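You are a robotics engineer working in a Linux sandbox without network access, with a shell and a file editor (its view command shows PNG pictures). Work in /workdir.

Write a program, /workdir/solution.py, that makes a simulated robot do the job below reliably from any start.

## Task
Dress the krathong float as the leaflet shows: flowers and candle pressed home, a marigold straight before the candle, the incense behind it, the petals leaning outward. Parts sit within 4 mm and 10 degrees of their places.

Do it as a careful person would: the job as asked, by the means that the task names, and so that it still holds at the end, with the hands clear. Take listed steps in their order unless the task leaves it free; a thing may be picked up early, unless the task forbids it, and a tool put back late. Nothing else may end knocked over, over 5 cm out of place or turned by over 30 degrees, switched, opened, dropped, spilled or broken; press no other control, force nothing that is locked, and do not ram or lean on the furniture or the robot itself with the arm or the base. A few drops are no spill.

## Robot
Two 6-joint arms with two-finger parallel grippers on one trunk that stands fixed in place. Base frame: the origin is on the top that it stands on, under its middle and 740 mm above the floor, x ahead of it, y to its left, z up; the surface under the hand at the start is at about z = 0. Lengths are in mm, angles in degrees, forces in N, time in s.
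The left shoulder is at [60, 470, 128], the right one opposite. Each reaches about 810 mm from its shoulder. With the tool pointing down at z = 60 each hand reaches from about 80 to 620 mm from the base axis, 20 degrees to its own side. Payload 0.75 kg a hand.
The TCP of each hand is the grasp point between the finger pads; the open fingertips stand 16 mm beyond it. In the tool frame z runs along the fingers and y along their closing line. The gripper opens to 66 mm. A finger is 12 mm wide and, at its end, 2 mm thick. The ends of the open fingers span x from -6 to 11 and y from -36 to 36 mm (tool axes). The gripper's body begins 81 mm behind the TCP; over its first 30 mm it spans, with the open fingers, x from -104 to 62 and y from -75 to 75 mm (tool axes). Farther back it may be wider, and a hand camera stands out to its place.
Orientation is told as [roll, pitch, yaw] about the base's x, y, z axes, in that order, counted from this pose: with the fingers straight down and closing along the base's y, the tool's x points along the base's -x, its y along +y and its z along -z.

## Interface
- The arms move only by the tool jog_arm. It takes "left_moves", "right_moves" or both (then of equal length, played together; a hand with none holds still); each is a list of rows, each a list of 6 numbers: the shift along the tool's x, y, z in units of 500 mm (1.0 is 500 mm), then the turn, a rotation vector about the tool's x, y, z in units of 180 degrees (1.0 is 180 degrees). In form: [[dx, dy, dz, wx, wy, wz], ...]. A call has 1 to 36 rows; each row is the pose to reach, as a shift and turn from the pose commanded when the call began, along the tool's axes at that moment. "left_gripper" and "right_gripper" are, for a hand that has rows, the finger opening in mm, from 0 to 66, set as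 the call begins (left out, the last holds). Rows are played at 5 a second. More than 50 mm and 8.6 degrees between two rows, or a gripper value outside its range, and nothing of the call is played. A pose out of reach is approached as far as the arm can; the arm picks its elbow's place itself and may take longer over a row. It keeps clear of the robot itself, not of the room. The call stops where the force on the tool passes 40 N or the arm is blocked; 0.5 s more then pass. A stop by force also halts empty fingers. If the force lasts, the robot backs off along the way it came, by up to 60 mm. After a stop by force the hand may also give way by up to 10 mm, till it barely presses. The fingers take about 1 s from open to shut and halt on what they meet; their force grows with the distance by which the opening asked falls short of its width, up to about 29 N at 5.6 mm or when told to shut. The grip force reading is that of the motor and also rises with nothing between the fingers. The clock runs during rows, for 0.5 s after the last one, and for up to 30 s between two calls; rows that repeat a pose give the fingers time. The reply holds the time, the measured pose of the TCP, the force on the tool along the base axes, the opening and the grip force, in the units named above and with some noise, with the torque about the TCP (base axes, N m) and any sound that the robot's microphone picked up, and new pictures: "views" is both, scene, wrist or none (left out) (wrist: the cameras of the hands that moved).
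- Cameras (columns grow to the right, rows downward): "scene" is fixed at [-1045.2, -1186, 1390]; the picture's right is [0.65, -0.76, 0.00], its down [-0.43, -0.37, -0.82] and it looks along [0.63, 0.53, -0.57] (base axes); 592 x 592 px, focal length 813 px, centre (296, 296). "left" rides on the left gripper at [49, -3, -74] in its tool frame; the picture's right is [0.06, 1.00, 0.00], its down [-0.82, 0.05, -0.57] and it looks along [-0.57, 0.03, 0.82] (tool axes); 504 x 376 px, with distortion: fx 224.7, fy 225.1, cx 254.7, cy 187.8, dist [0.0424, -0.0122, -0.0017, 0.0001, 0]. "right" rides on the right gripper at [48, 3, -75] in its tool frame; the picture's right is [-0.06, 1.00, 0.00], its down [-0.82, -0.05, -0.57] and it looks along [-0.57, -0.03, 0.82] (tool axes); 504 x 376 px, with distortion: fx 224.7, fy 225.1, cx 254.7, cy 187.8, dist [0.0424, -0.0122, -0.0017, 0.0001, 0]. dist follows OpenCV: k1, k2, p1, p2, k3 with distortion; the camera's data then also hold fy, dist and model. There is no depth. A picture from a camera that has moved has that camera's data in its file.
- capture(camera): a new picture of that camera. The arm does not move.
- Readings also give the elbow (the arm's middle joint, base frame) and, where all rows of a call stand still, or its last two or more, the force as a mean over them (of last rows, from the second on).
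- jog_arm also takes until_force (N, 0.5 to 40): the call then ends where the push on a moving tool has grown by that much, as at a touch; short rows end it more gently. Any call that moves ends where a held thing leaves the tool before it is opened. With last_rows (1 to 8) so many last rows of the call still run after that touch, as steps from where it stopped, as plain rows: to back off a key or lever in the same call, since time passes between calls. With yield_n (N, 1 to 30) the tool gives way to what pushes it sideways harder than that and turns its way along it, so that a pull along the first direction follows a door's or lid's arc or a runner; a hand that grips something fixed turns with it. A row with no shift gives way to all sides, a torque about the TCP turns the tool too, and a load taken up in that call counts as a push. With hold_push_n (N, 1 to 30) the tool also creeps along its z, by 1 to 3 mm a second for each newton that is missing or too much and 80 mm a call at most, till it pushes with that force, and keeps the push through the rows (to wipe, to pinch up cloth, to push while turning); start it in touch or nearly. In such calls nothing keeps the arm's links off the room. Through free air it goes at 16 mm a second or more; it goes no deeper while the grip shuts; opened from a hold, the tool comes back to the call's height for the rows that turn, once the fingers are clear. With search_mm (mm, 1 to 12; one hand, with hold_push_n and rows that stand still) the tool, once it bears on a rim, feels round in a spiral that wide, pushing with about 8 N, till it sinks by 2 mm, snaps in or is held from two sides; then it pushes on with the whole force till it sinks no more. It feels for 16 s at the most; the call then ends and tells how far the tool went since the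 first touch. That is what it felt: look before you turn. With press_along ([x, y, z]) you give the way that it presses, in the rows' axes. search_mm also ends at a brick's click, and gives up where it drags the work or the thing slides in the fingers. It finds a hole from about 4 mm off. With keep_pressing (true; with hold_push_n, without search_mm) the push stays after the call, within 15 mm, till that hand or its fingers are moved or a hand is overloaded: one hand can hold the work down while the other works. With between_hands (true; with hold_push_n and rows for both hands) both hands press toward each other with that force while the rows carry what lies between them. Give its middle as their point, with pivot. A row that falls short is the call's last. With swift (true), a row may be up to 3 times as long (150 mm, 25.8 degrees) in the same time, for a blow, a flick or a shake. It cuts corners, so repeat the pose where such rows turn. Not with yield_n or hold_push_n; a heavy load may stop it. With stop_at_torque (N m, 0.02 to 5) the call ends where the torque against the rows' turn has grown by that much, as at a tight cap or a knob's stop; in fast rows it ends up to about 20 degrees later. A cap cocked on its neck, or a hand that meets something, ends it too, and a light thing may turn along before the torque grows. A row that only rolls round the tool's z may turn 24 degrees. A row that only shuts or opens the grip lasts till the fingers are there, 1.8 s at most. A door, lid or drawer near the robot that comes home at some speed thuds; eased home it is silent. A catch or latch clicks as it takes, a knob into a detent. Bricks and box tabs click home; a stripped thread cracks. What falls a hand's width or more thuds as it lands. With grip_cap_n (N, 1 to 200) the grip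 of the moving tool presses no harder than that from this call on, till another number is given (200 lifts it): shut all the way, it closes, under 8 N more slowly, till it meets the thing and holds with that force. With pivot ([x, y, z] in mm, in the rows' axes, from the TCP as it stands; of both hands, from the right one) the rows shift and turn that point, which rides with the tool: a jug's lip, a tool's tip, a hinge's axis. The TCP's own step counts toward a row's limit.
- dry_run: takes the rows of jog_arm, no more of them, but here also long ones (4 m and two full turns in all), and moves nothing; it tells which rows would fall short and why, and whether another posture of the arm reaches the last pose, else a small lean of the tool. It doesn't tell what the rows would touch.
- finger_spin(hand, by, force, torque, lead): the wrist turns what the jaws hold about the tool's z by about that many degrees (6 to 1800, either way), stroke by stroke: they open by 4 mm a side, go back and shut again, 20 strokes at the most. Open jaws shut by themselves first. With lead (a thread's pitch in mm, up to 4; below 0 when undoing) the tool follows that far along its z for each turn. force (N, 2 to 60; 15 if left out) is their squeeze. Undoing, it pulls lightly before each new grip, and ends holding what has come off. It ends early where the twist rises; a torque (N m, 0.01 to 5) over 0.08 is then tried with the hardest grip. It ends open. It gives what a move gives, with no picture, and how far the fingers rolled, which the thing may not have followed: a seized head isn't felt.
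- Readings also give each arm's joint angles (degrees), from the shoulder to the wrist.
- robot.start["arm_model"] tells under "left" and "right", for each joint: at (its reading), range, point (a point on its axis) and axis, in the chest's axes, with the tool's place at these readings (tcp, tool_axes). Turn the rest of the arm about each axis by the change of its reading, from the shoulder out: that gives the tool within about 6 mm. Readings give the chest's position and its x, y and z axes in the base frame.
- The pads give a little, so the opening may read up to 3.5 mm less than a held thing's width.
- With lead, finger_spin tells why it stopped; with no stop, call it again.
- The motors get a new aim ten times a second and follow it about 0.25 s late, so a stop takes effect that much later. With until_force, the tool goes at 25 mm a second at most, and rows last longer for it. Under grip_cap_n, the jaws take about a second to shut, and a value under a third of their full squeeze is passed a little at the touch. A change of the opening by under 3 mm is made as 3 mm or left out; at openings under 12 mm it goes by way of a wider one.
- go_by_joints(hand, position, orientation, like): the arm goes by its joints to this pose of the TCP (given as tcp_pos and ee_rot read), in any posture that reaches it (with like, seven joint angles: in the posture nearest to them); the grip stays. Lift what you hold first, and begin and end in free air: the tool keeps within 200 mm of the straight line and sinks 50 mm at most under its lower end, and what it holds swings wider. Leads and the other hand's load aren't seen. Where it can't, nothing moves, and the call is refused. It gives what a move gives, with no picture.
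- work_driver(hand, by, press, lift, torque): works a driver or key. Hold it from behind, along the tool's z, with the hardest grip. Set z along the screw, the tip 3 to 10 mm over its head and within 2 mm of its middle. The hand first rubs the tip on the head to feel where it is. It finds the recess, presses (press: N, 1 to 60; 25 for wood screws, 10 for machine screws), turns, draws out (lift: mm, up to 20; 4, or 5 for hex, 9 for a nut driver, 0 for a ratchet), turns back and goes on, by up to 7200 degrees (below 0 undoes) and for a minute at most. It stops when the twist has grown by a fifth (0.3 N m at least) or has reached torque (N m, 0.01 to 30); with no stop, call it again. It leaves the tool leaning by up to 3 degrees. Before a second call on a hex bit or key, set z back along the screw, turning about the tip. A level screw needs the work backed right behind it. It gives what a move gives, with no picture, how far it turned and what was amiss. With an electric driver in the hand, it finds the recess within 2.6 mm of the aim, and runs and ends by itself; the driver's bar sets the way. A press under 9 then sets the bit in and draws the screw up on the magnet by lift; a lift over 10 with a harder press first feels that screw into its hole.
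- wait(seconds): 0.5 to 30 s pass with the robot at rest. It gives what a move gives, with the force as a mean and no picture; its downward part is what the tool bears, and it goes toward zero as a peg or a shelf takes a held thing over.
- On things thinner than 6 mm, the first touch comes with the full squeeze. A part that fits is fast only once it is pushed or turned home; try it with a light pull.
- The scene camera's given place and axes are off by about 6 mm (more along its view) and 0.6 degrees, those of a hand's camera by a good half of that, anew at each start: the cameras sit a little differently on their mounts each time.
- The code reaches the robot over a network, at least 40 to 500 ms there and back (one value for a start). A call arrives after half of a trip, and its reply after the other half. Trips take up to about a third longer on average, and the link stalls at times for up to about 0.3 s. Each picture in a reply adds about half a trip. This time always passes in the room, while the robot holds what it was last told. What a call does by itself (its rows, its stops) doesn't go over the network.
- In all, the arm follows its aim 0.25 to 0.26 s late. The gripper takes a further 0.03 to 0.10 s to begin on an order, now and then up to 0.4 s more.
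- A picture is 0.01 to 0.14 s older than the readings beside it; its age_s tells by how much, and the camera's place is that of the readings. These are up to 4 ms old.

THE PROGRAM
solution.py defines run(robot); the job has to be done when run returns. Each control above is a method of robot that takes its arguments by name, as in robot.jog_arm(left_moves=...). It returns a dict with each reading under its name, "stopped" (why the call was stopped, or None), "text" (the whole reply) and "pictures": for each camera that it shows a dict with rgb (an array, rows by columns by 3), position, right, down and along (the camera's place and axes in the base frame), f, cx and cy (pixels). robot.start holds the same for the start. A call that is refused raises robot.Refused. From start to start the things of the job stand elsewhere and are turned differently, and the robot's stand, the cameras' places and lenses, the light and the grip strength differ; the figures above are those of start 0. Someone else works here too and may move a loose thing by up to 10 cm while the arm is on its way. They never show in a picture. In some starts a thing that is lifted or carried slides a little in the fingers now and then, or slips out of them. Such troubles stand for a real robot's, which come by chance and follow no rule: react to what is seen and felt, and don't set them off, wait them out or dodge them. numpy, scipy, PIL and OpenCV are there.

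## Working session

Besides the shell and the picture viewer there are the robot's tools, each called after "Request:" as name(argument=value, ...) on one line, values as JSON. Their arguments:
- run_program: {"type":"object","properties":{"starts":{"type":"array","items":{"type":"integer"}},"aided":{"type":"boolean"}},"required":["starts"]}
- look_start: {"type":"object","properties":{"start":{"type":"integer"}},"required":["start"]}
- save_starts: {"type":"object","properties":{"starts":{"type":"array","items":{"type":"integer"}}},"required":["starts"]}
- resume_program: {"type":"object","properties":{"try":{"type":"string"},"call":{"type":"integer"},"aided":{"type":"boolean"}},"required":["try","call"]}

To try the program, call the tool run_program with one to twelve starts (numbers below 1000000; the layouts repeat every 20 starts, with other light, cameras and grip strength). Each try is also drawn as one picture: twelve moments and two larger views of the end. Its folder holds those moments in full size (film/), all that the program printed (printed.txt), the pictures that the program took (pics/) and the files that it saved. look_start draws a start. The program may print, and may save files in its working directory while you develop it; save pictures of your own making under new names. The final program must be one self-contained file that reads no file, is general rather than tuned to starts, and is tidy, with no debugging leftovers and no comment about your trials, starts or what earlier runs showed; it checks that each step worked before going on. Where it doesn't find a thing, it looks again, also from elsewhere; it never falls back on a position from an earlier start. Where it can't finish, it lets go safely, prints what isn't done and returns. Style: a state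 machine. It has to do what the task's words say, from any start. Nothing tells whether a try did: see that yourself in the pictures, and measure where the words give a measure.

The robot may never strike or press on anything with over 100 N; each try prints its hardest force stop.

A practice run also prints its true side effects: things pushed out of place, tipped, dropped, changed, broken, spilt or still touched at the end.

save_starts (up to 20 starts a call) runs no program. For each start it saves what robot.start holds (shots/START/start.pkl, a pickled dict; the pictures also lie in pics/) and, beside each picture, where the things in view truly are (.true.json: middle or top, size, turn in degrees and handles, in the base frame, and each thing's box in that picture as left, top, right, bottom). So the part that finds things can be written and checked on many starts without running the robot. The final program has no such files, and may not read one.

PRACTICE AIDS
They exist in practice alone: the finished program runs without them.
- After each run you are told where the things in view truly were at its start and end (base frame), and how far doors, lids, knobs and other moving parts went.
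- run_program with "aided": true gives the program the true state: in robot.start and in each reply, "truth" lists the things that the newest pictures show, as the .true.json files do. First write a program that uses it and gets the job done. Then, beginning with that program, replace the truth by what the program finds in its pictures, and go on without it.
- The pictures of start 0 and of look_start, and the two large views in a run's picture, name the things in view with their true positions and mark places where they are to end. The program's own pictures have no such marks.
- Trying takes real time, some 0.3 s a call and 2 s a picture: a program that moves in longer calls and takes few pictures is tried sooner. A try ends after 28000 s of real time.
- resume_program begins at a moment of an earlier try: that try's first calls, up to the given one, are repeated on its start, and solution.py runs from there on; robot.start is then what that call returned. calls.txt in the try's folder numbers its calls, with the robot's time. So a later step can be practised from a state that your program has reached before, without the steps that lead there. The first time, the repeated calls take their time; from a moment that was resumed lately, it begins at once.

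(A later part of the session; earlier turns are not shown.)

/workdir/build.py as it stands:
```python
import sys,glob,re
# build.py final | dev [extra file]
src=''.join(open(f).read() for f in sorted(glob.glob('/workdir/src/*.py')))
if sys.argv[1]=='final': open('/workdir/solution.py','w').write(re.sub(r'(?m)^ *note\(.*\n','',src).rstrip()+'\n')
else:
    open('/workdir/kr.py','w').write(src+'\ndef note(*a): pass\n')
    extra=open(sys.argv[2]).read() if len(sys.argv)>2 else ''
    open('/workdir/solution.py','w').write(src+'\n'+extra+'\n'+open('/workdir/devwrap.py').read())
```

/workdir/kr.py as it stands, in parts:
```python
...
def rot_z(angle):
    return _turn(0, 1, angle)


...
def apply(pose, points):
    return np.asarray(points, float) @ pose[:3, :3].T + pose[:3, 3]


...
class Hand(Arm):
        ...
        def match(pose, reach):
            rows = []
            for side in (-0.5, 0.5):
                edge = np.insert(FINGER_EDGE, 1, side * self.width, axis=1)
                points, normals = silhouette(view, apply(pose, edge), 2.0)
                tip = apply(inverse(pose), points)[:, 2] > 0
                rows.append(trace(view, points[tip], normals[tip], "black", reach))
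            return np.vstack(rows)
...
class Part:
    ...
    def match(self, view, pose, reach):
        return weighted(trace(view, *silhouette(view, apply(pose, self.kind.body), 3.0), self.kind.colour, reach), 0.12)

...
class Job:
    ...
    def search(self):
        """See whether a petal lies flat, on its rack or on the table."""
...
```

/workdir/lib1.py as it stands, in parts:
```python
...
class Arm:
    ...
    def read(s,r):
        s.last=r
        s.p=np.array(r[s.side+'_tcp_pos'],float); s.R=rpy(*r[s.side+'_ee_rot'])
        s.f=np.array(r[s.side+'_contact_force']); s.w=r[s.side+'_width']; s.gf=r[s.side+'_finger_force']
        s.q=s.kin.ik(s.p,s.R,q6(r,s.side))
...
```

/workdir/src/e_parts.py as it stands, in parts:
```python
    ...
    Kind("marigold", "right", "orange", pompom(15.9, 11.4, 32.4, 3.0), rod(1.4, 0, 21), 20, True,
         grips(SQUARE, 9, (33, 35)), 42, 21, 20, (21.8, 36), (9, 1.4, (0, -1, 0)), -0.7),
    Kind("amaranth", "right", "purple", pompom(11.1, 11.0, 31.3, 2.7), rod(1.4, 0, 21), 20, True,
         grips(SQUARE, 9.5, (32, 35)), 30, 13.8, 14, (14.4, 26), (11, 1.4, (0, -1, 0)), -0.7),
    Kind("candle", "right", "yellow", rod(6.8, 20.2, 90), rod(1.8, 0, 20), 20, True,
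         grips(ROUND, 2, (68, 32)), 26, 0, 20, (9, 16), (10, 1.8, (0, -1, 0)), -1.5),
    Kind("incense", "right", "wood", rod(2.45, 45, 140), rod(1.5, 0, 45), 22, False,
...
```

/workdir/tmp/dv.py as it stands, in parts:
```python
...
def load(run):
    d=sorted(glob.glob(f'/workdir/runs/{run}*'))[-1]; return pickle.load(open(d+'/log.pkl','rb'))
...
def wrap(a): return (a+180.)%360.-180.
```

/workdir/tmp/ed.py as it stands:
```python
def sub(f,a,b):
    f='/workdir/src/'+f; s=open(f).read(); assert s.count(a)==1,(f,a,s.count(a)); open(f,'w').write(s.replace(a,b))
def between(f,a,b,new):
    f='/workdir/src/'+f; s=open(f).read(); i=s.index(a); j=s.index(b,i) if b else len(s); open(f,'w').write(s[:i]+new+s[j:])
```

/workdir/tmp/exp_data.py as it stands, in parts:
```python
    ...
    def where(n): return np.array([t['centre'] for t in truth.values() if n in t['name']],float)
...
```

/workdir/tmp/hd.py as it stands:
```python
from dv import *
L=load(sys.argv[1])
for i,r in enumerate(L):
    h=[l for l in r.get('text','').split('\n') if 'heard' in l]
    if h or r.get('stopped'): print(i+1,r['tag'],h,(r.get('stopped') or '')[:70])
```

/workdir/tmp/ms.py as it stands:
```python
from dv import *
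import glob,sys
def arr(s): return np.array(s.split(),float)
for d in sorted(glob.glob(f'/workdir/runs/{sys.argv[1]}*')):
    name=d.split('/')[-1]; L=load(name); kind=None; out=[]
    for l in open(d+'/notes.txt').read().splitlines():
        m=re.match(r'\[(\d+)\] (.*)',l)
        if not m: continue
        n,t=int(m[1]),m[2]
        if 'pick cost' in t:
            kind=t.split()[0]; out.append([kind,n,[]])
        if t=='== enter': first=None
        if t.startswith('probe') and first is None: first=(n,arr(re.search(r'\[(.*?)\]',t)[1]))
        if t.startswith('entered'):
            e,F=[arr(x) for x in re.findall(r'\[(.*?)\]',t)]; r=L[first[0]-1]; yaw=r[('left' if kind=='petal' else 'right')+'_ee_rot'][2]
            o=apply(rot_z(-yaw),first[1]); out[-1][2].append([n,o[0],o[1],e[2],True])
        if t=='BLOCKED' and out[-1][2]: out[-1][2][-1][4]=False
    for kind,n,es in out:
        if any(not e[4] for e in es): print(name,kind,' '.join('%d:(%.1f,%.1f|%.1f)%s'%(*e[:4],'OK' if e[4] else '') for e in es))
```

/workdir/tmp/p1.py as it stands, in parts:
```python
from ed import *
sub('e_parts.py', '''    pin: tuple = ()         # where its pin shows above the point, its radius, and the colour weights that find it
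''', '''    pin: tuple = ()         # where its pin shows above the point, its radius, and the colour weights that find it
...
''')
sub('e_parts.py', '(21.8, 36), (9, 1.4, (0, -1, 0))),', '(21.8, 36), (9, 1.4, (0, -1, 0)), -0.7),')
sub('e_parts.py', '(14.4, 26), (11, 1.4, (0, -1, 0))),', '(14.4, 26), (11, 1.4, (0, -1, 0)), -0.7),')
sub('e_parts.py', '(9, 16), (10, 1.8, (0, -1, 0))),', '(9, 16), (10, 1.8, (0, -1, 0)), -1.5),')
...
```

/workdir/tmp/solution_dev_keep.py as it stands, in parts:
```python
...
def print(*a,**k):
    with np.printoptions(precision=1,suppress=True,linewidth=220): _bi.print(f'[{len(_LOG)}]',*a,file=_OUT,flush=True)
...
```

```bash
cd /workdir/tmp && awk -F'[][]' '$2>=255 && $2<=370' ../runs/074_start180/notes.txt | grep -E "in hand|off |entered|width|place cost|PUSH|press|sunk|after" | cut -c1-190 | head -50; cat tipz.py
```

```text
[255] after True 1.0
[260] width 15.4 [ 1.4  0.8 -0.5 -1.8 -0.2  2. ]
[261] place cost 0.99 seat 7 [ 49.4  23.6  94.3  40.4  60.9 -98.1]
[263] off [ 0.4  0.  41. ] turn [-1.1 -0.7 -0.3]
[265] in hand [ 0.6  0.3  0.   0.7 -0.9  0. ] slide 0.0 14 18 [0. 0.]
[265] off [-1.8  0.6 15.4] turn [0.5 1.2 0.2]
[268] off [-0.7 -0.9  4.2] turn [-0.5  1.5  0.1]
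[270] entered [-0.3  0.1 -0.3] [-3.6 -4.5  6. ]
[273] off [-2.7  0.6 27.1] turn [-0.6  2.8  0.7]
[275] in hand [-0.4  0.   0.   0.9  0.7  0. ] slide 0.0 22 33 [ 0.1 -0. ]
[275] off [ 0.9 -1.3 17.1] turn [-0.9  0.5 -0.3]
[278] off [-0.6 -2.4  2. ] turn [-2.   1.7 -0.6]
[280] entered [ 0.2  0.  -0.2] [-4.1 -4.2  5.7]
[283] off [ 0.6  2.5 26.7] turn [-1.2  2.6 -2. ]
[285] in hand [ 0.  -0.3  0.1  0.   0.2 -0. ] slide 0.0 21 32 [ 0. -0.]
[285] off [ 1.8 -1.6 16. ] turn [-0.3 -0.2  0.1]
[288] off [ 0.4 -1.4  3.1] turn [-1.1  1.  -0.3]
[290] entered [ 1.1 -0.1 -0. ] [-3.6 -5.6  6.1]
[292] place cost 1.07 seat 7 [ 52.9  15.6 107.1  42.1  40.3 -80.3]
[294] in hand [ 0.1 -0.2  0.1  0.1  0.3 -0. ] slide 0.0 16 22 [ 0. -0.]
[294] off [ 2.5 -0.6 31.2] turn [-0.6 -0.2 -0.2]
[296] in hand [-0.1 -0.1  0.1  0.   0.2 -0. ] slide 0.0 16 22 [ 0. -0.]
[296] off [-0.8 -1.2 14.9] turn [ 0.2 -0.1  0.2]
[299] off [-0.2 -0.6  1.3] turn [-0.8  1.1 -0.7]
[301] entered [ 2.1  2.  -0.1] [-2.6 -3.8  5.1]
[304] in hand [ 0.  -0.2  0.   0.2  0.  -0. ] slide 0.0 12 19 [ 0. -0.]
[304] off [ 2.5  3.1 27.2] turn [-0.6  1.6 -1.5]
[306] in hand [-0.1 -0.1 -0.   0.1  0.  -0. ] slide 0.0 14 23 [ 0. -0.]
[306] off [ 0.3 -0.6 17.3] turn [ 0.3 -0.  -0.1]
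[309] off [ 0.3 -1.1  2.7] turn [-0.8  0.7 -0.3]
[311] entered [ 1.7  0.9 -0. ] [-2.6 -3.6  5.3]
[314] in hand [ 0.1 -0.2  0.  -0.   0.2 -0. ] slide 0.0 20 23 [ 0. -0.]
[314] off [-1.2  0.5 26.8] turn [-0.8  1.7 -0.8]
[316] in hand [ 0.2 -0.1  0.1 -0.   0.1 -0. ] slide 0.0 16 23 [ 0. -0.]
[316] off [ 0.1 -0.2 15.6] turn [ 0.3 -0.   0.2]
[319] off [-0.2 -0.   2.5] turn [-0.6  1.2 -0.7]
[322] entered [ 2.1  1.4 -0.2] [-4.  -3.   7.2]
[326] place cost 1.36 seat 7 [  49.1   31.3   81.4   36.1   77.2 -114.3]
[328] in hand [-0.2  0.  -0.   0.4  0.4 -0. ] slide 0.0 18 28 [ 0. -0.]
[328] off [ 3.  -1.7 32.5] turn [-0.5 -1.1 -0.3]
[330] in hand [ 0.1 -0.1  0.1  0.3  1.  -0. ] slide 0.0 28 34 [ 0. -0.]
[330] off [ 0.7  2.2 16. ] turn [ 0.1 -0.3  0.2]
[333] off [ 0.9 -1.1  4. ] turn [-1.3  0.1  0.3]
[335] entered [0.5 3.2 0. ] [-0.5 -1.6  7.4]
[338] in hand [ 0.1 -0.1  0.  -0.   0.  -0. ] slide 0.0 23 29 [-0. -0.]
[338] off [ 1.3  5.9 25.3] turn [-0.7  1.6 -0.6]
[340] in hand [ 0.2 -0.1  0.1  0.3  0.4 -0. ] slide 0.0 26 32 [ 0. -0.]
[340] off [-0.8  0.1 17.7] turn [-0.2  0.1 -0. ]
[343] off [ 0.4 -0.7  4.3] turn [-1.3  0.5 -0.1]
[345] entered [1.5 1.7 0.2] [-5.1 -7.2  6.6]
# tipz.py RUN cols idx... : zoom on the held part's point
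from dv import *
L=load(sys.argv[1]); ims=[]; R=int(sys.argv[3]) ; sc=int(240/R/2)
for a in sys.argv[4:]:
    n=max(k+1 for k in range(int(a)) if 'view' in L[k]); r=L[n-1]; v=getview(r)
    F=v.pose@inverse(r['mount'])@r['part'][1]; c=v.project(F[:3,3]); x,y=(v.size-1-c).astype(int)
    im=show(v,[(c,(255,0,0))],sc,crop=(x-R,y-R,x+R,y+R)); cv2.putText(im,f"{n} {r['part'][0][:4]}",(4,14),0,.45,(0,0,255),1); ims.append(im)
montage(ims,int(sys.argv[2]))
```

```bash
cd /workdir/tmp && python tipz.py 074_start101 4 30 85 88 95 98 105 108 172 175 && cp a.jpg b.jpg && python tipz.py 074_start180 4 30 265 268 275 278 285 288 296 299 && python -c "
import cv2,numpy as np
cv2.imwrite('a.jpg',np.vstack([cv2.imread('b.jpg'),cv2.imread('a.jpg')]))"
```

```text
(480, 960, 3)
(480, 960, 3)
```

View /workdir/tmp/a.jpg

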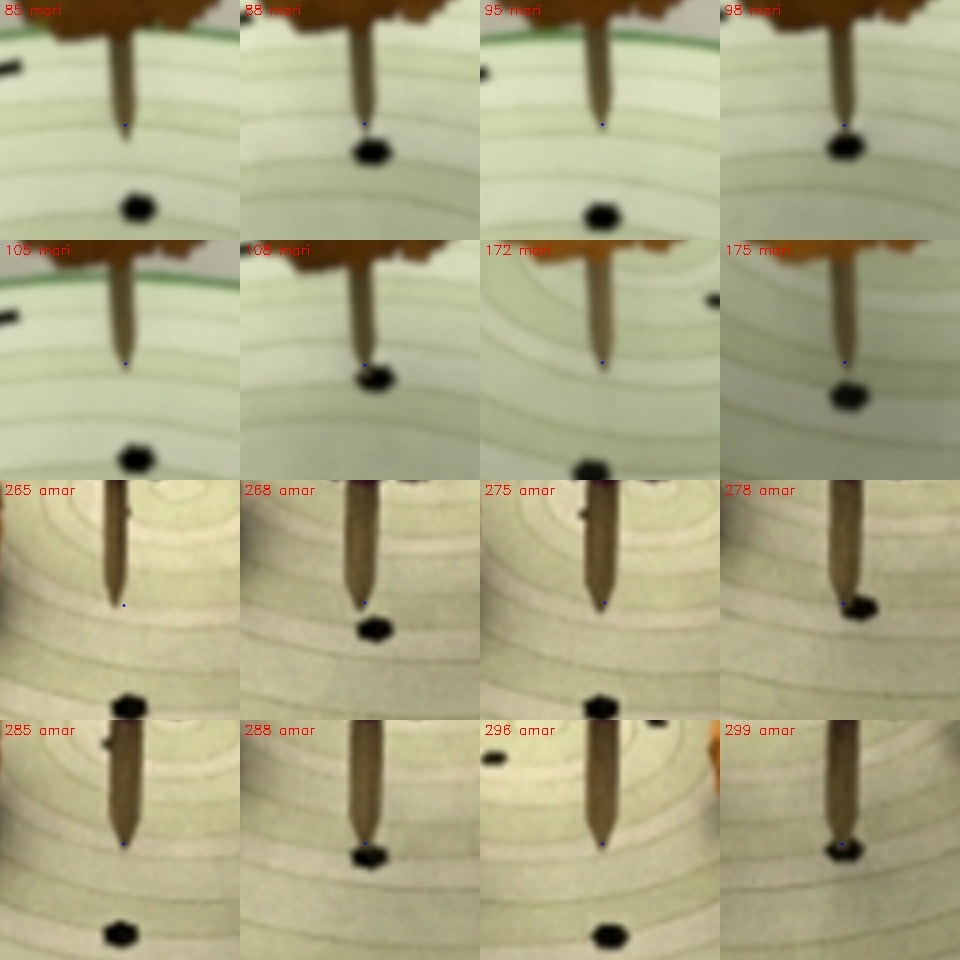

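```bash
cd /workdir/tmp && cat > lg2.py <<'EOF'
from dv import *
import glob,sys,pickle,os
from scipy.optimize import minimize
def arr(s): return np.array(s.split(),float)
SE={'074':dict(marigold=-.7,amaranth=-.7,candle=-1.5,incense=1.0)}
cache=pickle.load(open('lg2.pkl','rb')) if os.path.exists('lg2.pkl') else {}
for d in sorted(glob.glob('/workdir/runs/0[5-9]*')):
    name=d.split('/')[-1]
    if name in cache or name[:3] in ('067','068','069','070','071','073'): continue
    try: L=load(name); lines=open(d+'/notes.txt').read().splitlines()
    except Exception as e: cache[name]=[]; continue
    kind=None; out=[]; tries=0
    for l in lines:
        m=re.match(r'\[(\d+)\] (.*)',l)
        if not m: continue
        n,t=int(m[1]),m[2]
        if 'pick cost' in t: kind=t.split()[0]; tries=0
        if t=='== enter': first=None
        if t.startswith('probe') and first is None: first=(n,arr(re.search(r'\[(.*?)\]',t)[1]))
        if t.startswith('entered'):
            e,F=[arr(x) for x in re.findall(r'\[(.*?)\]',t)]; r=L[first[0]-1]; side='left' if kind=='petal' else 'right'; yaw=r[side+'_ee_rot'][2]
            o=apply(rot_z(-yaw),first[1]); out.append(dict(kind=kind,n=n,o=o,e=apply(rot_z(-yaw),e),ok=True,tries=tries,rel=wrap(yaw-r[side+'_joint angles'][0]),run=name)); tries+=1
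        if t=='BLOCKED' and out: out[-1]['ok']=False
    cache[name]=out
pickle.dump(cache,open('lg2.pkl','wb'))
rows=[r for v in cache.values() for r in v]
np.set_printoptions(precision=2)
ims=[]
for kind in ('marigold','amaranth','candle','incense'):
    R=[r for r in rows if r['kind']==kind]
    X=np.array([r['o'][0]+.55*SE.get(r['run'][:3],{}).get(kind,0) for r in R]); Y=np.array([r['o'][1] for r in R]); ok=np.array([r['ok'] for r in R]); first=np.array([r['tries']==0 for r in R])
    def nll(p):
        z=(p[2]-np.hypot(X-p[0],Y-p[1]))/p[3]; P=0.01+0.98/(1+np.exp(-z)); return -np.where(ok,np.log(P),np.log(1-P)).sum()+((p[2]-2.2)/.3)**2/2
    f=minimize(nll,[0,0,2.2,.5],method='Nelder-Mead'); print(kind,len(R),'ok %.2f first %.2f'%(ok.mean(),ok[first].mean()),'x0,y0,r,soft',f.x)
    for lo,hi in ((-9,-1),(-1,-.5),(-.5,0),(0,.5),(.5,1),(1,9)):
        s=(X>=lo)&(X<hi)&(abs(Y)<1.5); print('   x',lo,hi,'n',s.sum(),'ok %.2f'%ok[s].mean(),' first: n',(s&first).sum(),'%.2f'%ok[s&first].mean())
    by={}
    for r in R:
        if r['tries']==0: by.setdefault(r['run'][:3],[]).append(r['ok'])
    print('  ',{k:'%d/%d'%(sum(v),len(v)) for k,v in by.items()})
EOF
python lg2.py 2>/dev/null
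```

```text
marigold 317 ok 0.92 first 0.95 x0,y0,r,soft [0.32 0.42 2.69 0.39]
   x -9 -1 n 30 ok 0.97  first: n 27 0.96
   x -1 -0.5 n 62 ok 0.92  first: n 56 0.98
   x -0.5 0 n 75 ok 0.96  first: n 71 0.97
   x 0 0.5 n 71 ok 0.96  first: n 66 0.98
   x 0.5 1 n 28 ok 0.96  first: n 25 1.00
   x 1 9 n 12 ok 1.00  first: n 11 1.00
   {'051': '41/48', '052': '48/48', '062': '45/48', '064': '4/4', '065': '48/48', '072': '48/48', '074': '43/48'}
amaranth 327 ok 0.89 first 0.94 x0,y0,r,soft [-0.12  0.29  2.52  0.55]
   x -9 -1 n 41 ok 0.93  first: n 34 0.97
   x -1 -0.5 n 68 ok 0.93  first: n 64 0.95
   x -0.5 0 n 78 ok 0.90  first: n 72 0.93
   x 0 0.5 n 62 ok 0.98  first: n 59 0.98
   x 0.5 1 n 30 ok 0.90  first: n 29 0.90
   x 1 9 n 11 ok 0.82  first: n 7 1.00
   {'051': '44/48', '052': '48/48', '062': '45/48', '064': '4/4', '065': '48/48', '072': '44/48', '074': '41/48'}
candle 95 ok 0.77 first 0.79 x0,y0,r,soft [-1.34  0.16  2.44  0.37]
   x -9 -1 n 17 ok 1.00  first: n 16 1.00
   x -1 -0.5 n 8 ok 1.00  first: n 6 1.00
   x -0.5 0 n 19 ok 0.95  first: n 13 1.00
   x 0 0.5 n 24 ok 0.79  first: n 18 0.72
   x 0.5 1 n 5 ok 0.60  first: n 5 0.60
   x 1 9 n 7 ok 0.29  first: n 4 0.50
   {'051': '7/12', '052': '9/12', '062': '10/12', '064': '1/1', '065': '10/12', '072': '9/12', '074': '12/12'}
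incense 364 ok 0.62 first 0.71 x0,y0,r,soft [0.52 0.62 2.08 0.91]
   x -9 -1 n 40 ok 0.60  first: n 28 0.64
   x -1 -0.5 n 44 ok 0.61  first: n 30 0.73
   x -0.5 0 n 72 ok 0.67  first: n 41 0.73
   x 0 0.5 n 65 ok 0.72  first: n 47 0.72
   x 0.5 1 n 42 ok 0.79  first: n 24 0.88
   x 1 9 n 31 ok 0.68  first: n 20 0.75
   {'051': '22/36', '052': '22/36', '062': '28/36', '064': '2/3', '065': '24/36', '072': '28/36', '074': '29/36'}
```

```bash
cd /workdir/tmp && cat > p2.py <<'EOF'
from ed import *
sub('e_parts.py', '(21.8, 36), (9, 1.4, (0, -1, 0)), -0.7),', '(21.8, 36), (9, 1.4, (0, -1, 0))),')
sub('e_parts.py', '(14.4, 26), (11, 1.4, (0, -1, 0)), -0.7),', '(14.4, 26), (11, 1.4, (0, -1, 0))),')
sub('e_parts.py', '(10, 1.8, (0, -1, 0)), -1.5),', '(10, 1.8, (0, -1, 0)), -1.8),')
EOF
python p2.py; sed -i "s/^SE=.*/SE=collections.defaultdict(lambda: dict(candle=-1.8,incense=1.0),{'%03d'%k:{} for k in range(74)}); SE['074']=dict(marigold=-.7,amaranth=-.7,candle=-1.5,incense=1.0)/; s/SE.get(r\['run'\]\[:3\],{})/SE[r['run'][:3]]/; s/^import glob,sys,pickle,os/import glob,sys,pickle,os,collections/" lg2.py; cd .. && python build.py dev; cd tmp; python hd.py 074_start101 | sed -n 1,12p; python hd.py 074_start164 | head -14
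```

```text
71 bear<push<press ['heard: snap'] 
183 bear<push<press ['heard: snap'] 
184 relax<release ['heard: pop'] 
199 bear<push<push_down ['heard: snap'] 
229 bear<push<press ['heard: snap'] 
252 bear<push<press ['heard: snap'] 
276 bear<push<press ['heard: snap'] 
299 bear<push<press ['heard: snap'] 
323 bear<push<press ['heard: snap'] 
347 bear<push<press ['heard: snap'] 
372 bear<push<press ['heard: snap'] 
74 bear<push<press ['heard: snap'] 
101 bear<push<press ['heard: snap'] 
126 bear<push<press ['heard: snap'] 
152 bear<push<press ['heard: snap'] 
176 bear<push<press ['heard: snap'] 
232 bear<push<press ['heard: snap'] 
254 bear<push<press ['heard: snap'] 
277 bear<push<press ['heard: snap'] 
305 bear<push<press ['heard: snap'] 
378 grip<release ['heard: pop'] 
379 go<inspect ['heard: snap'] 
```

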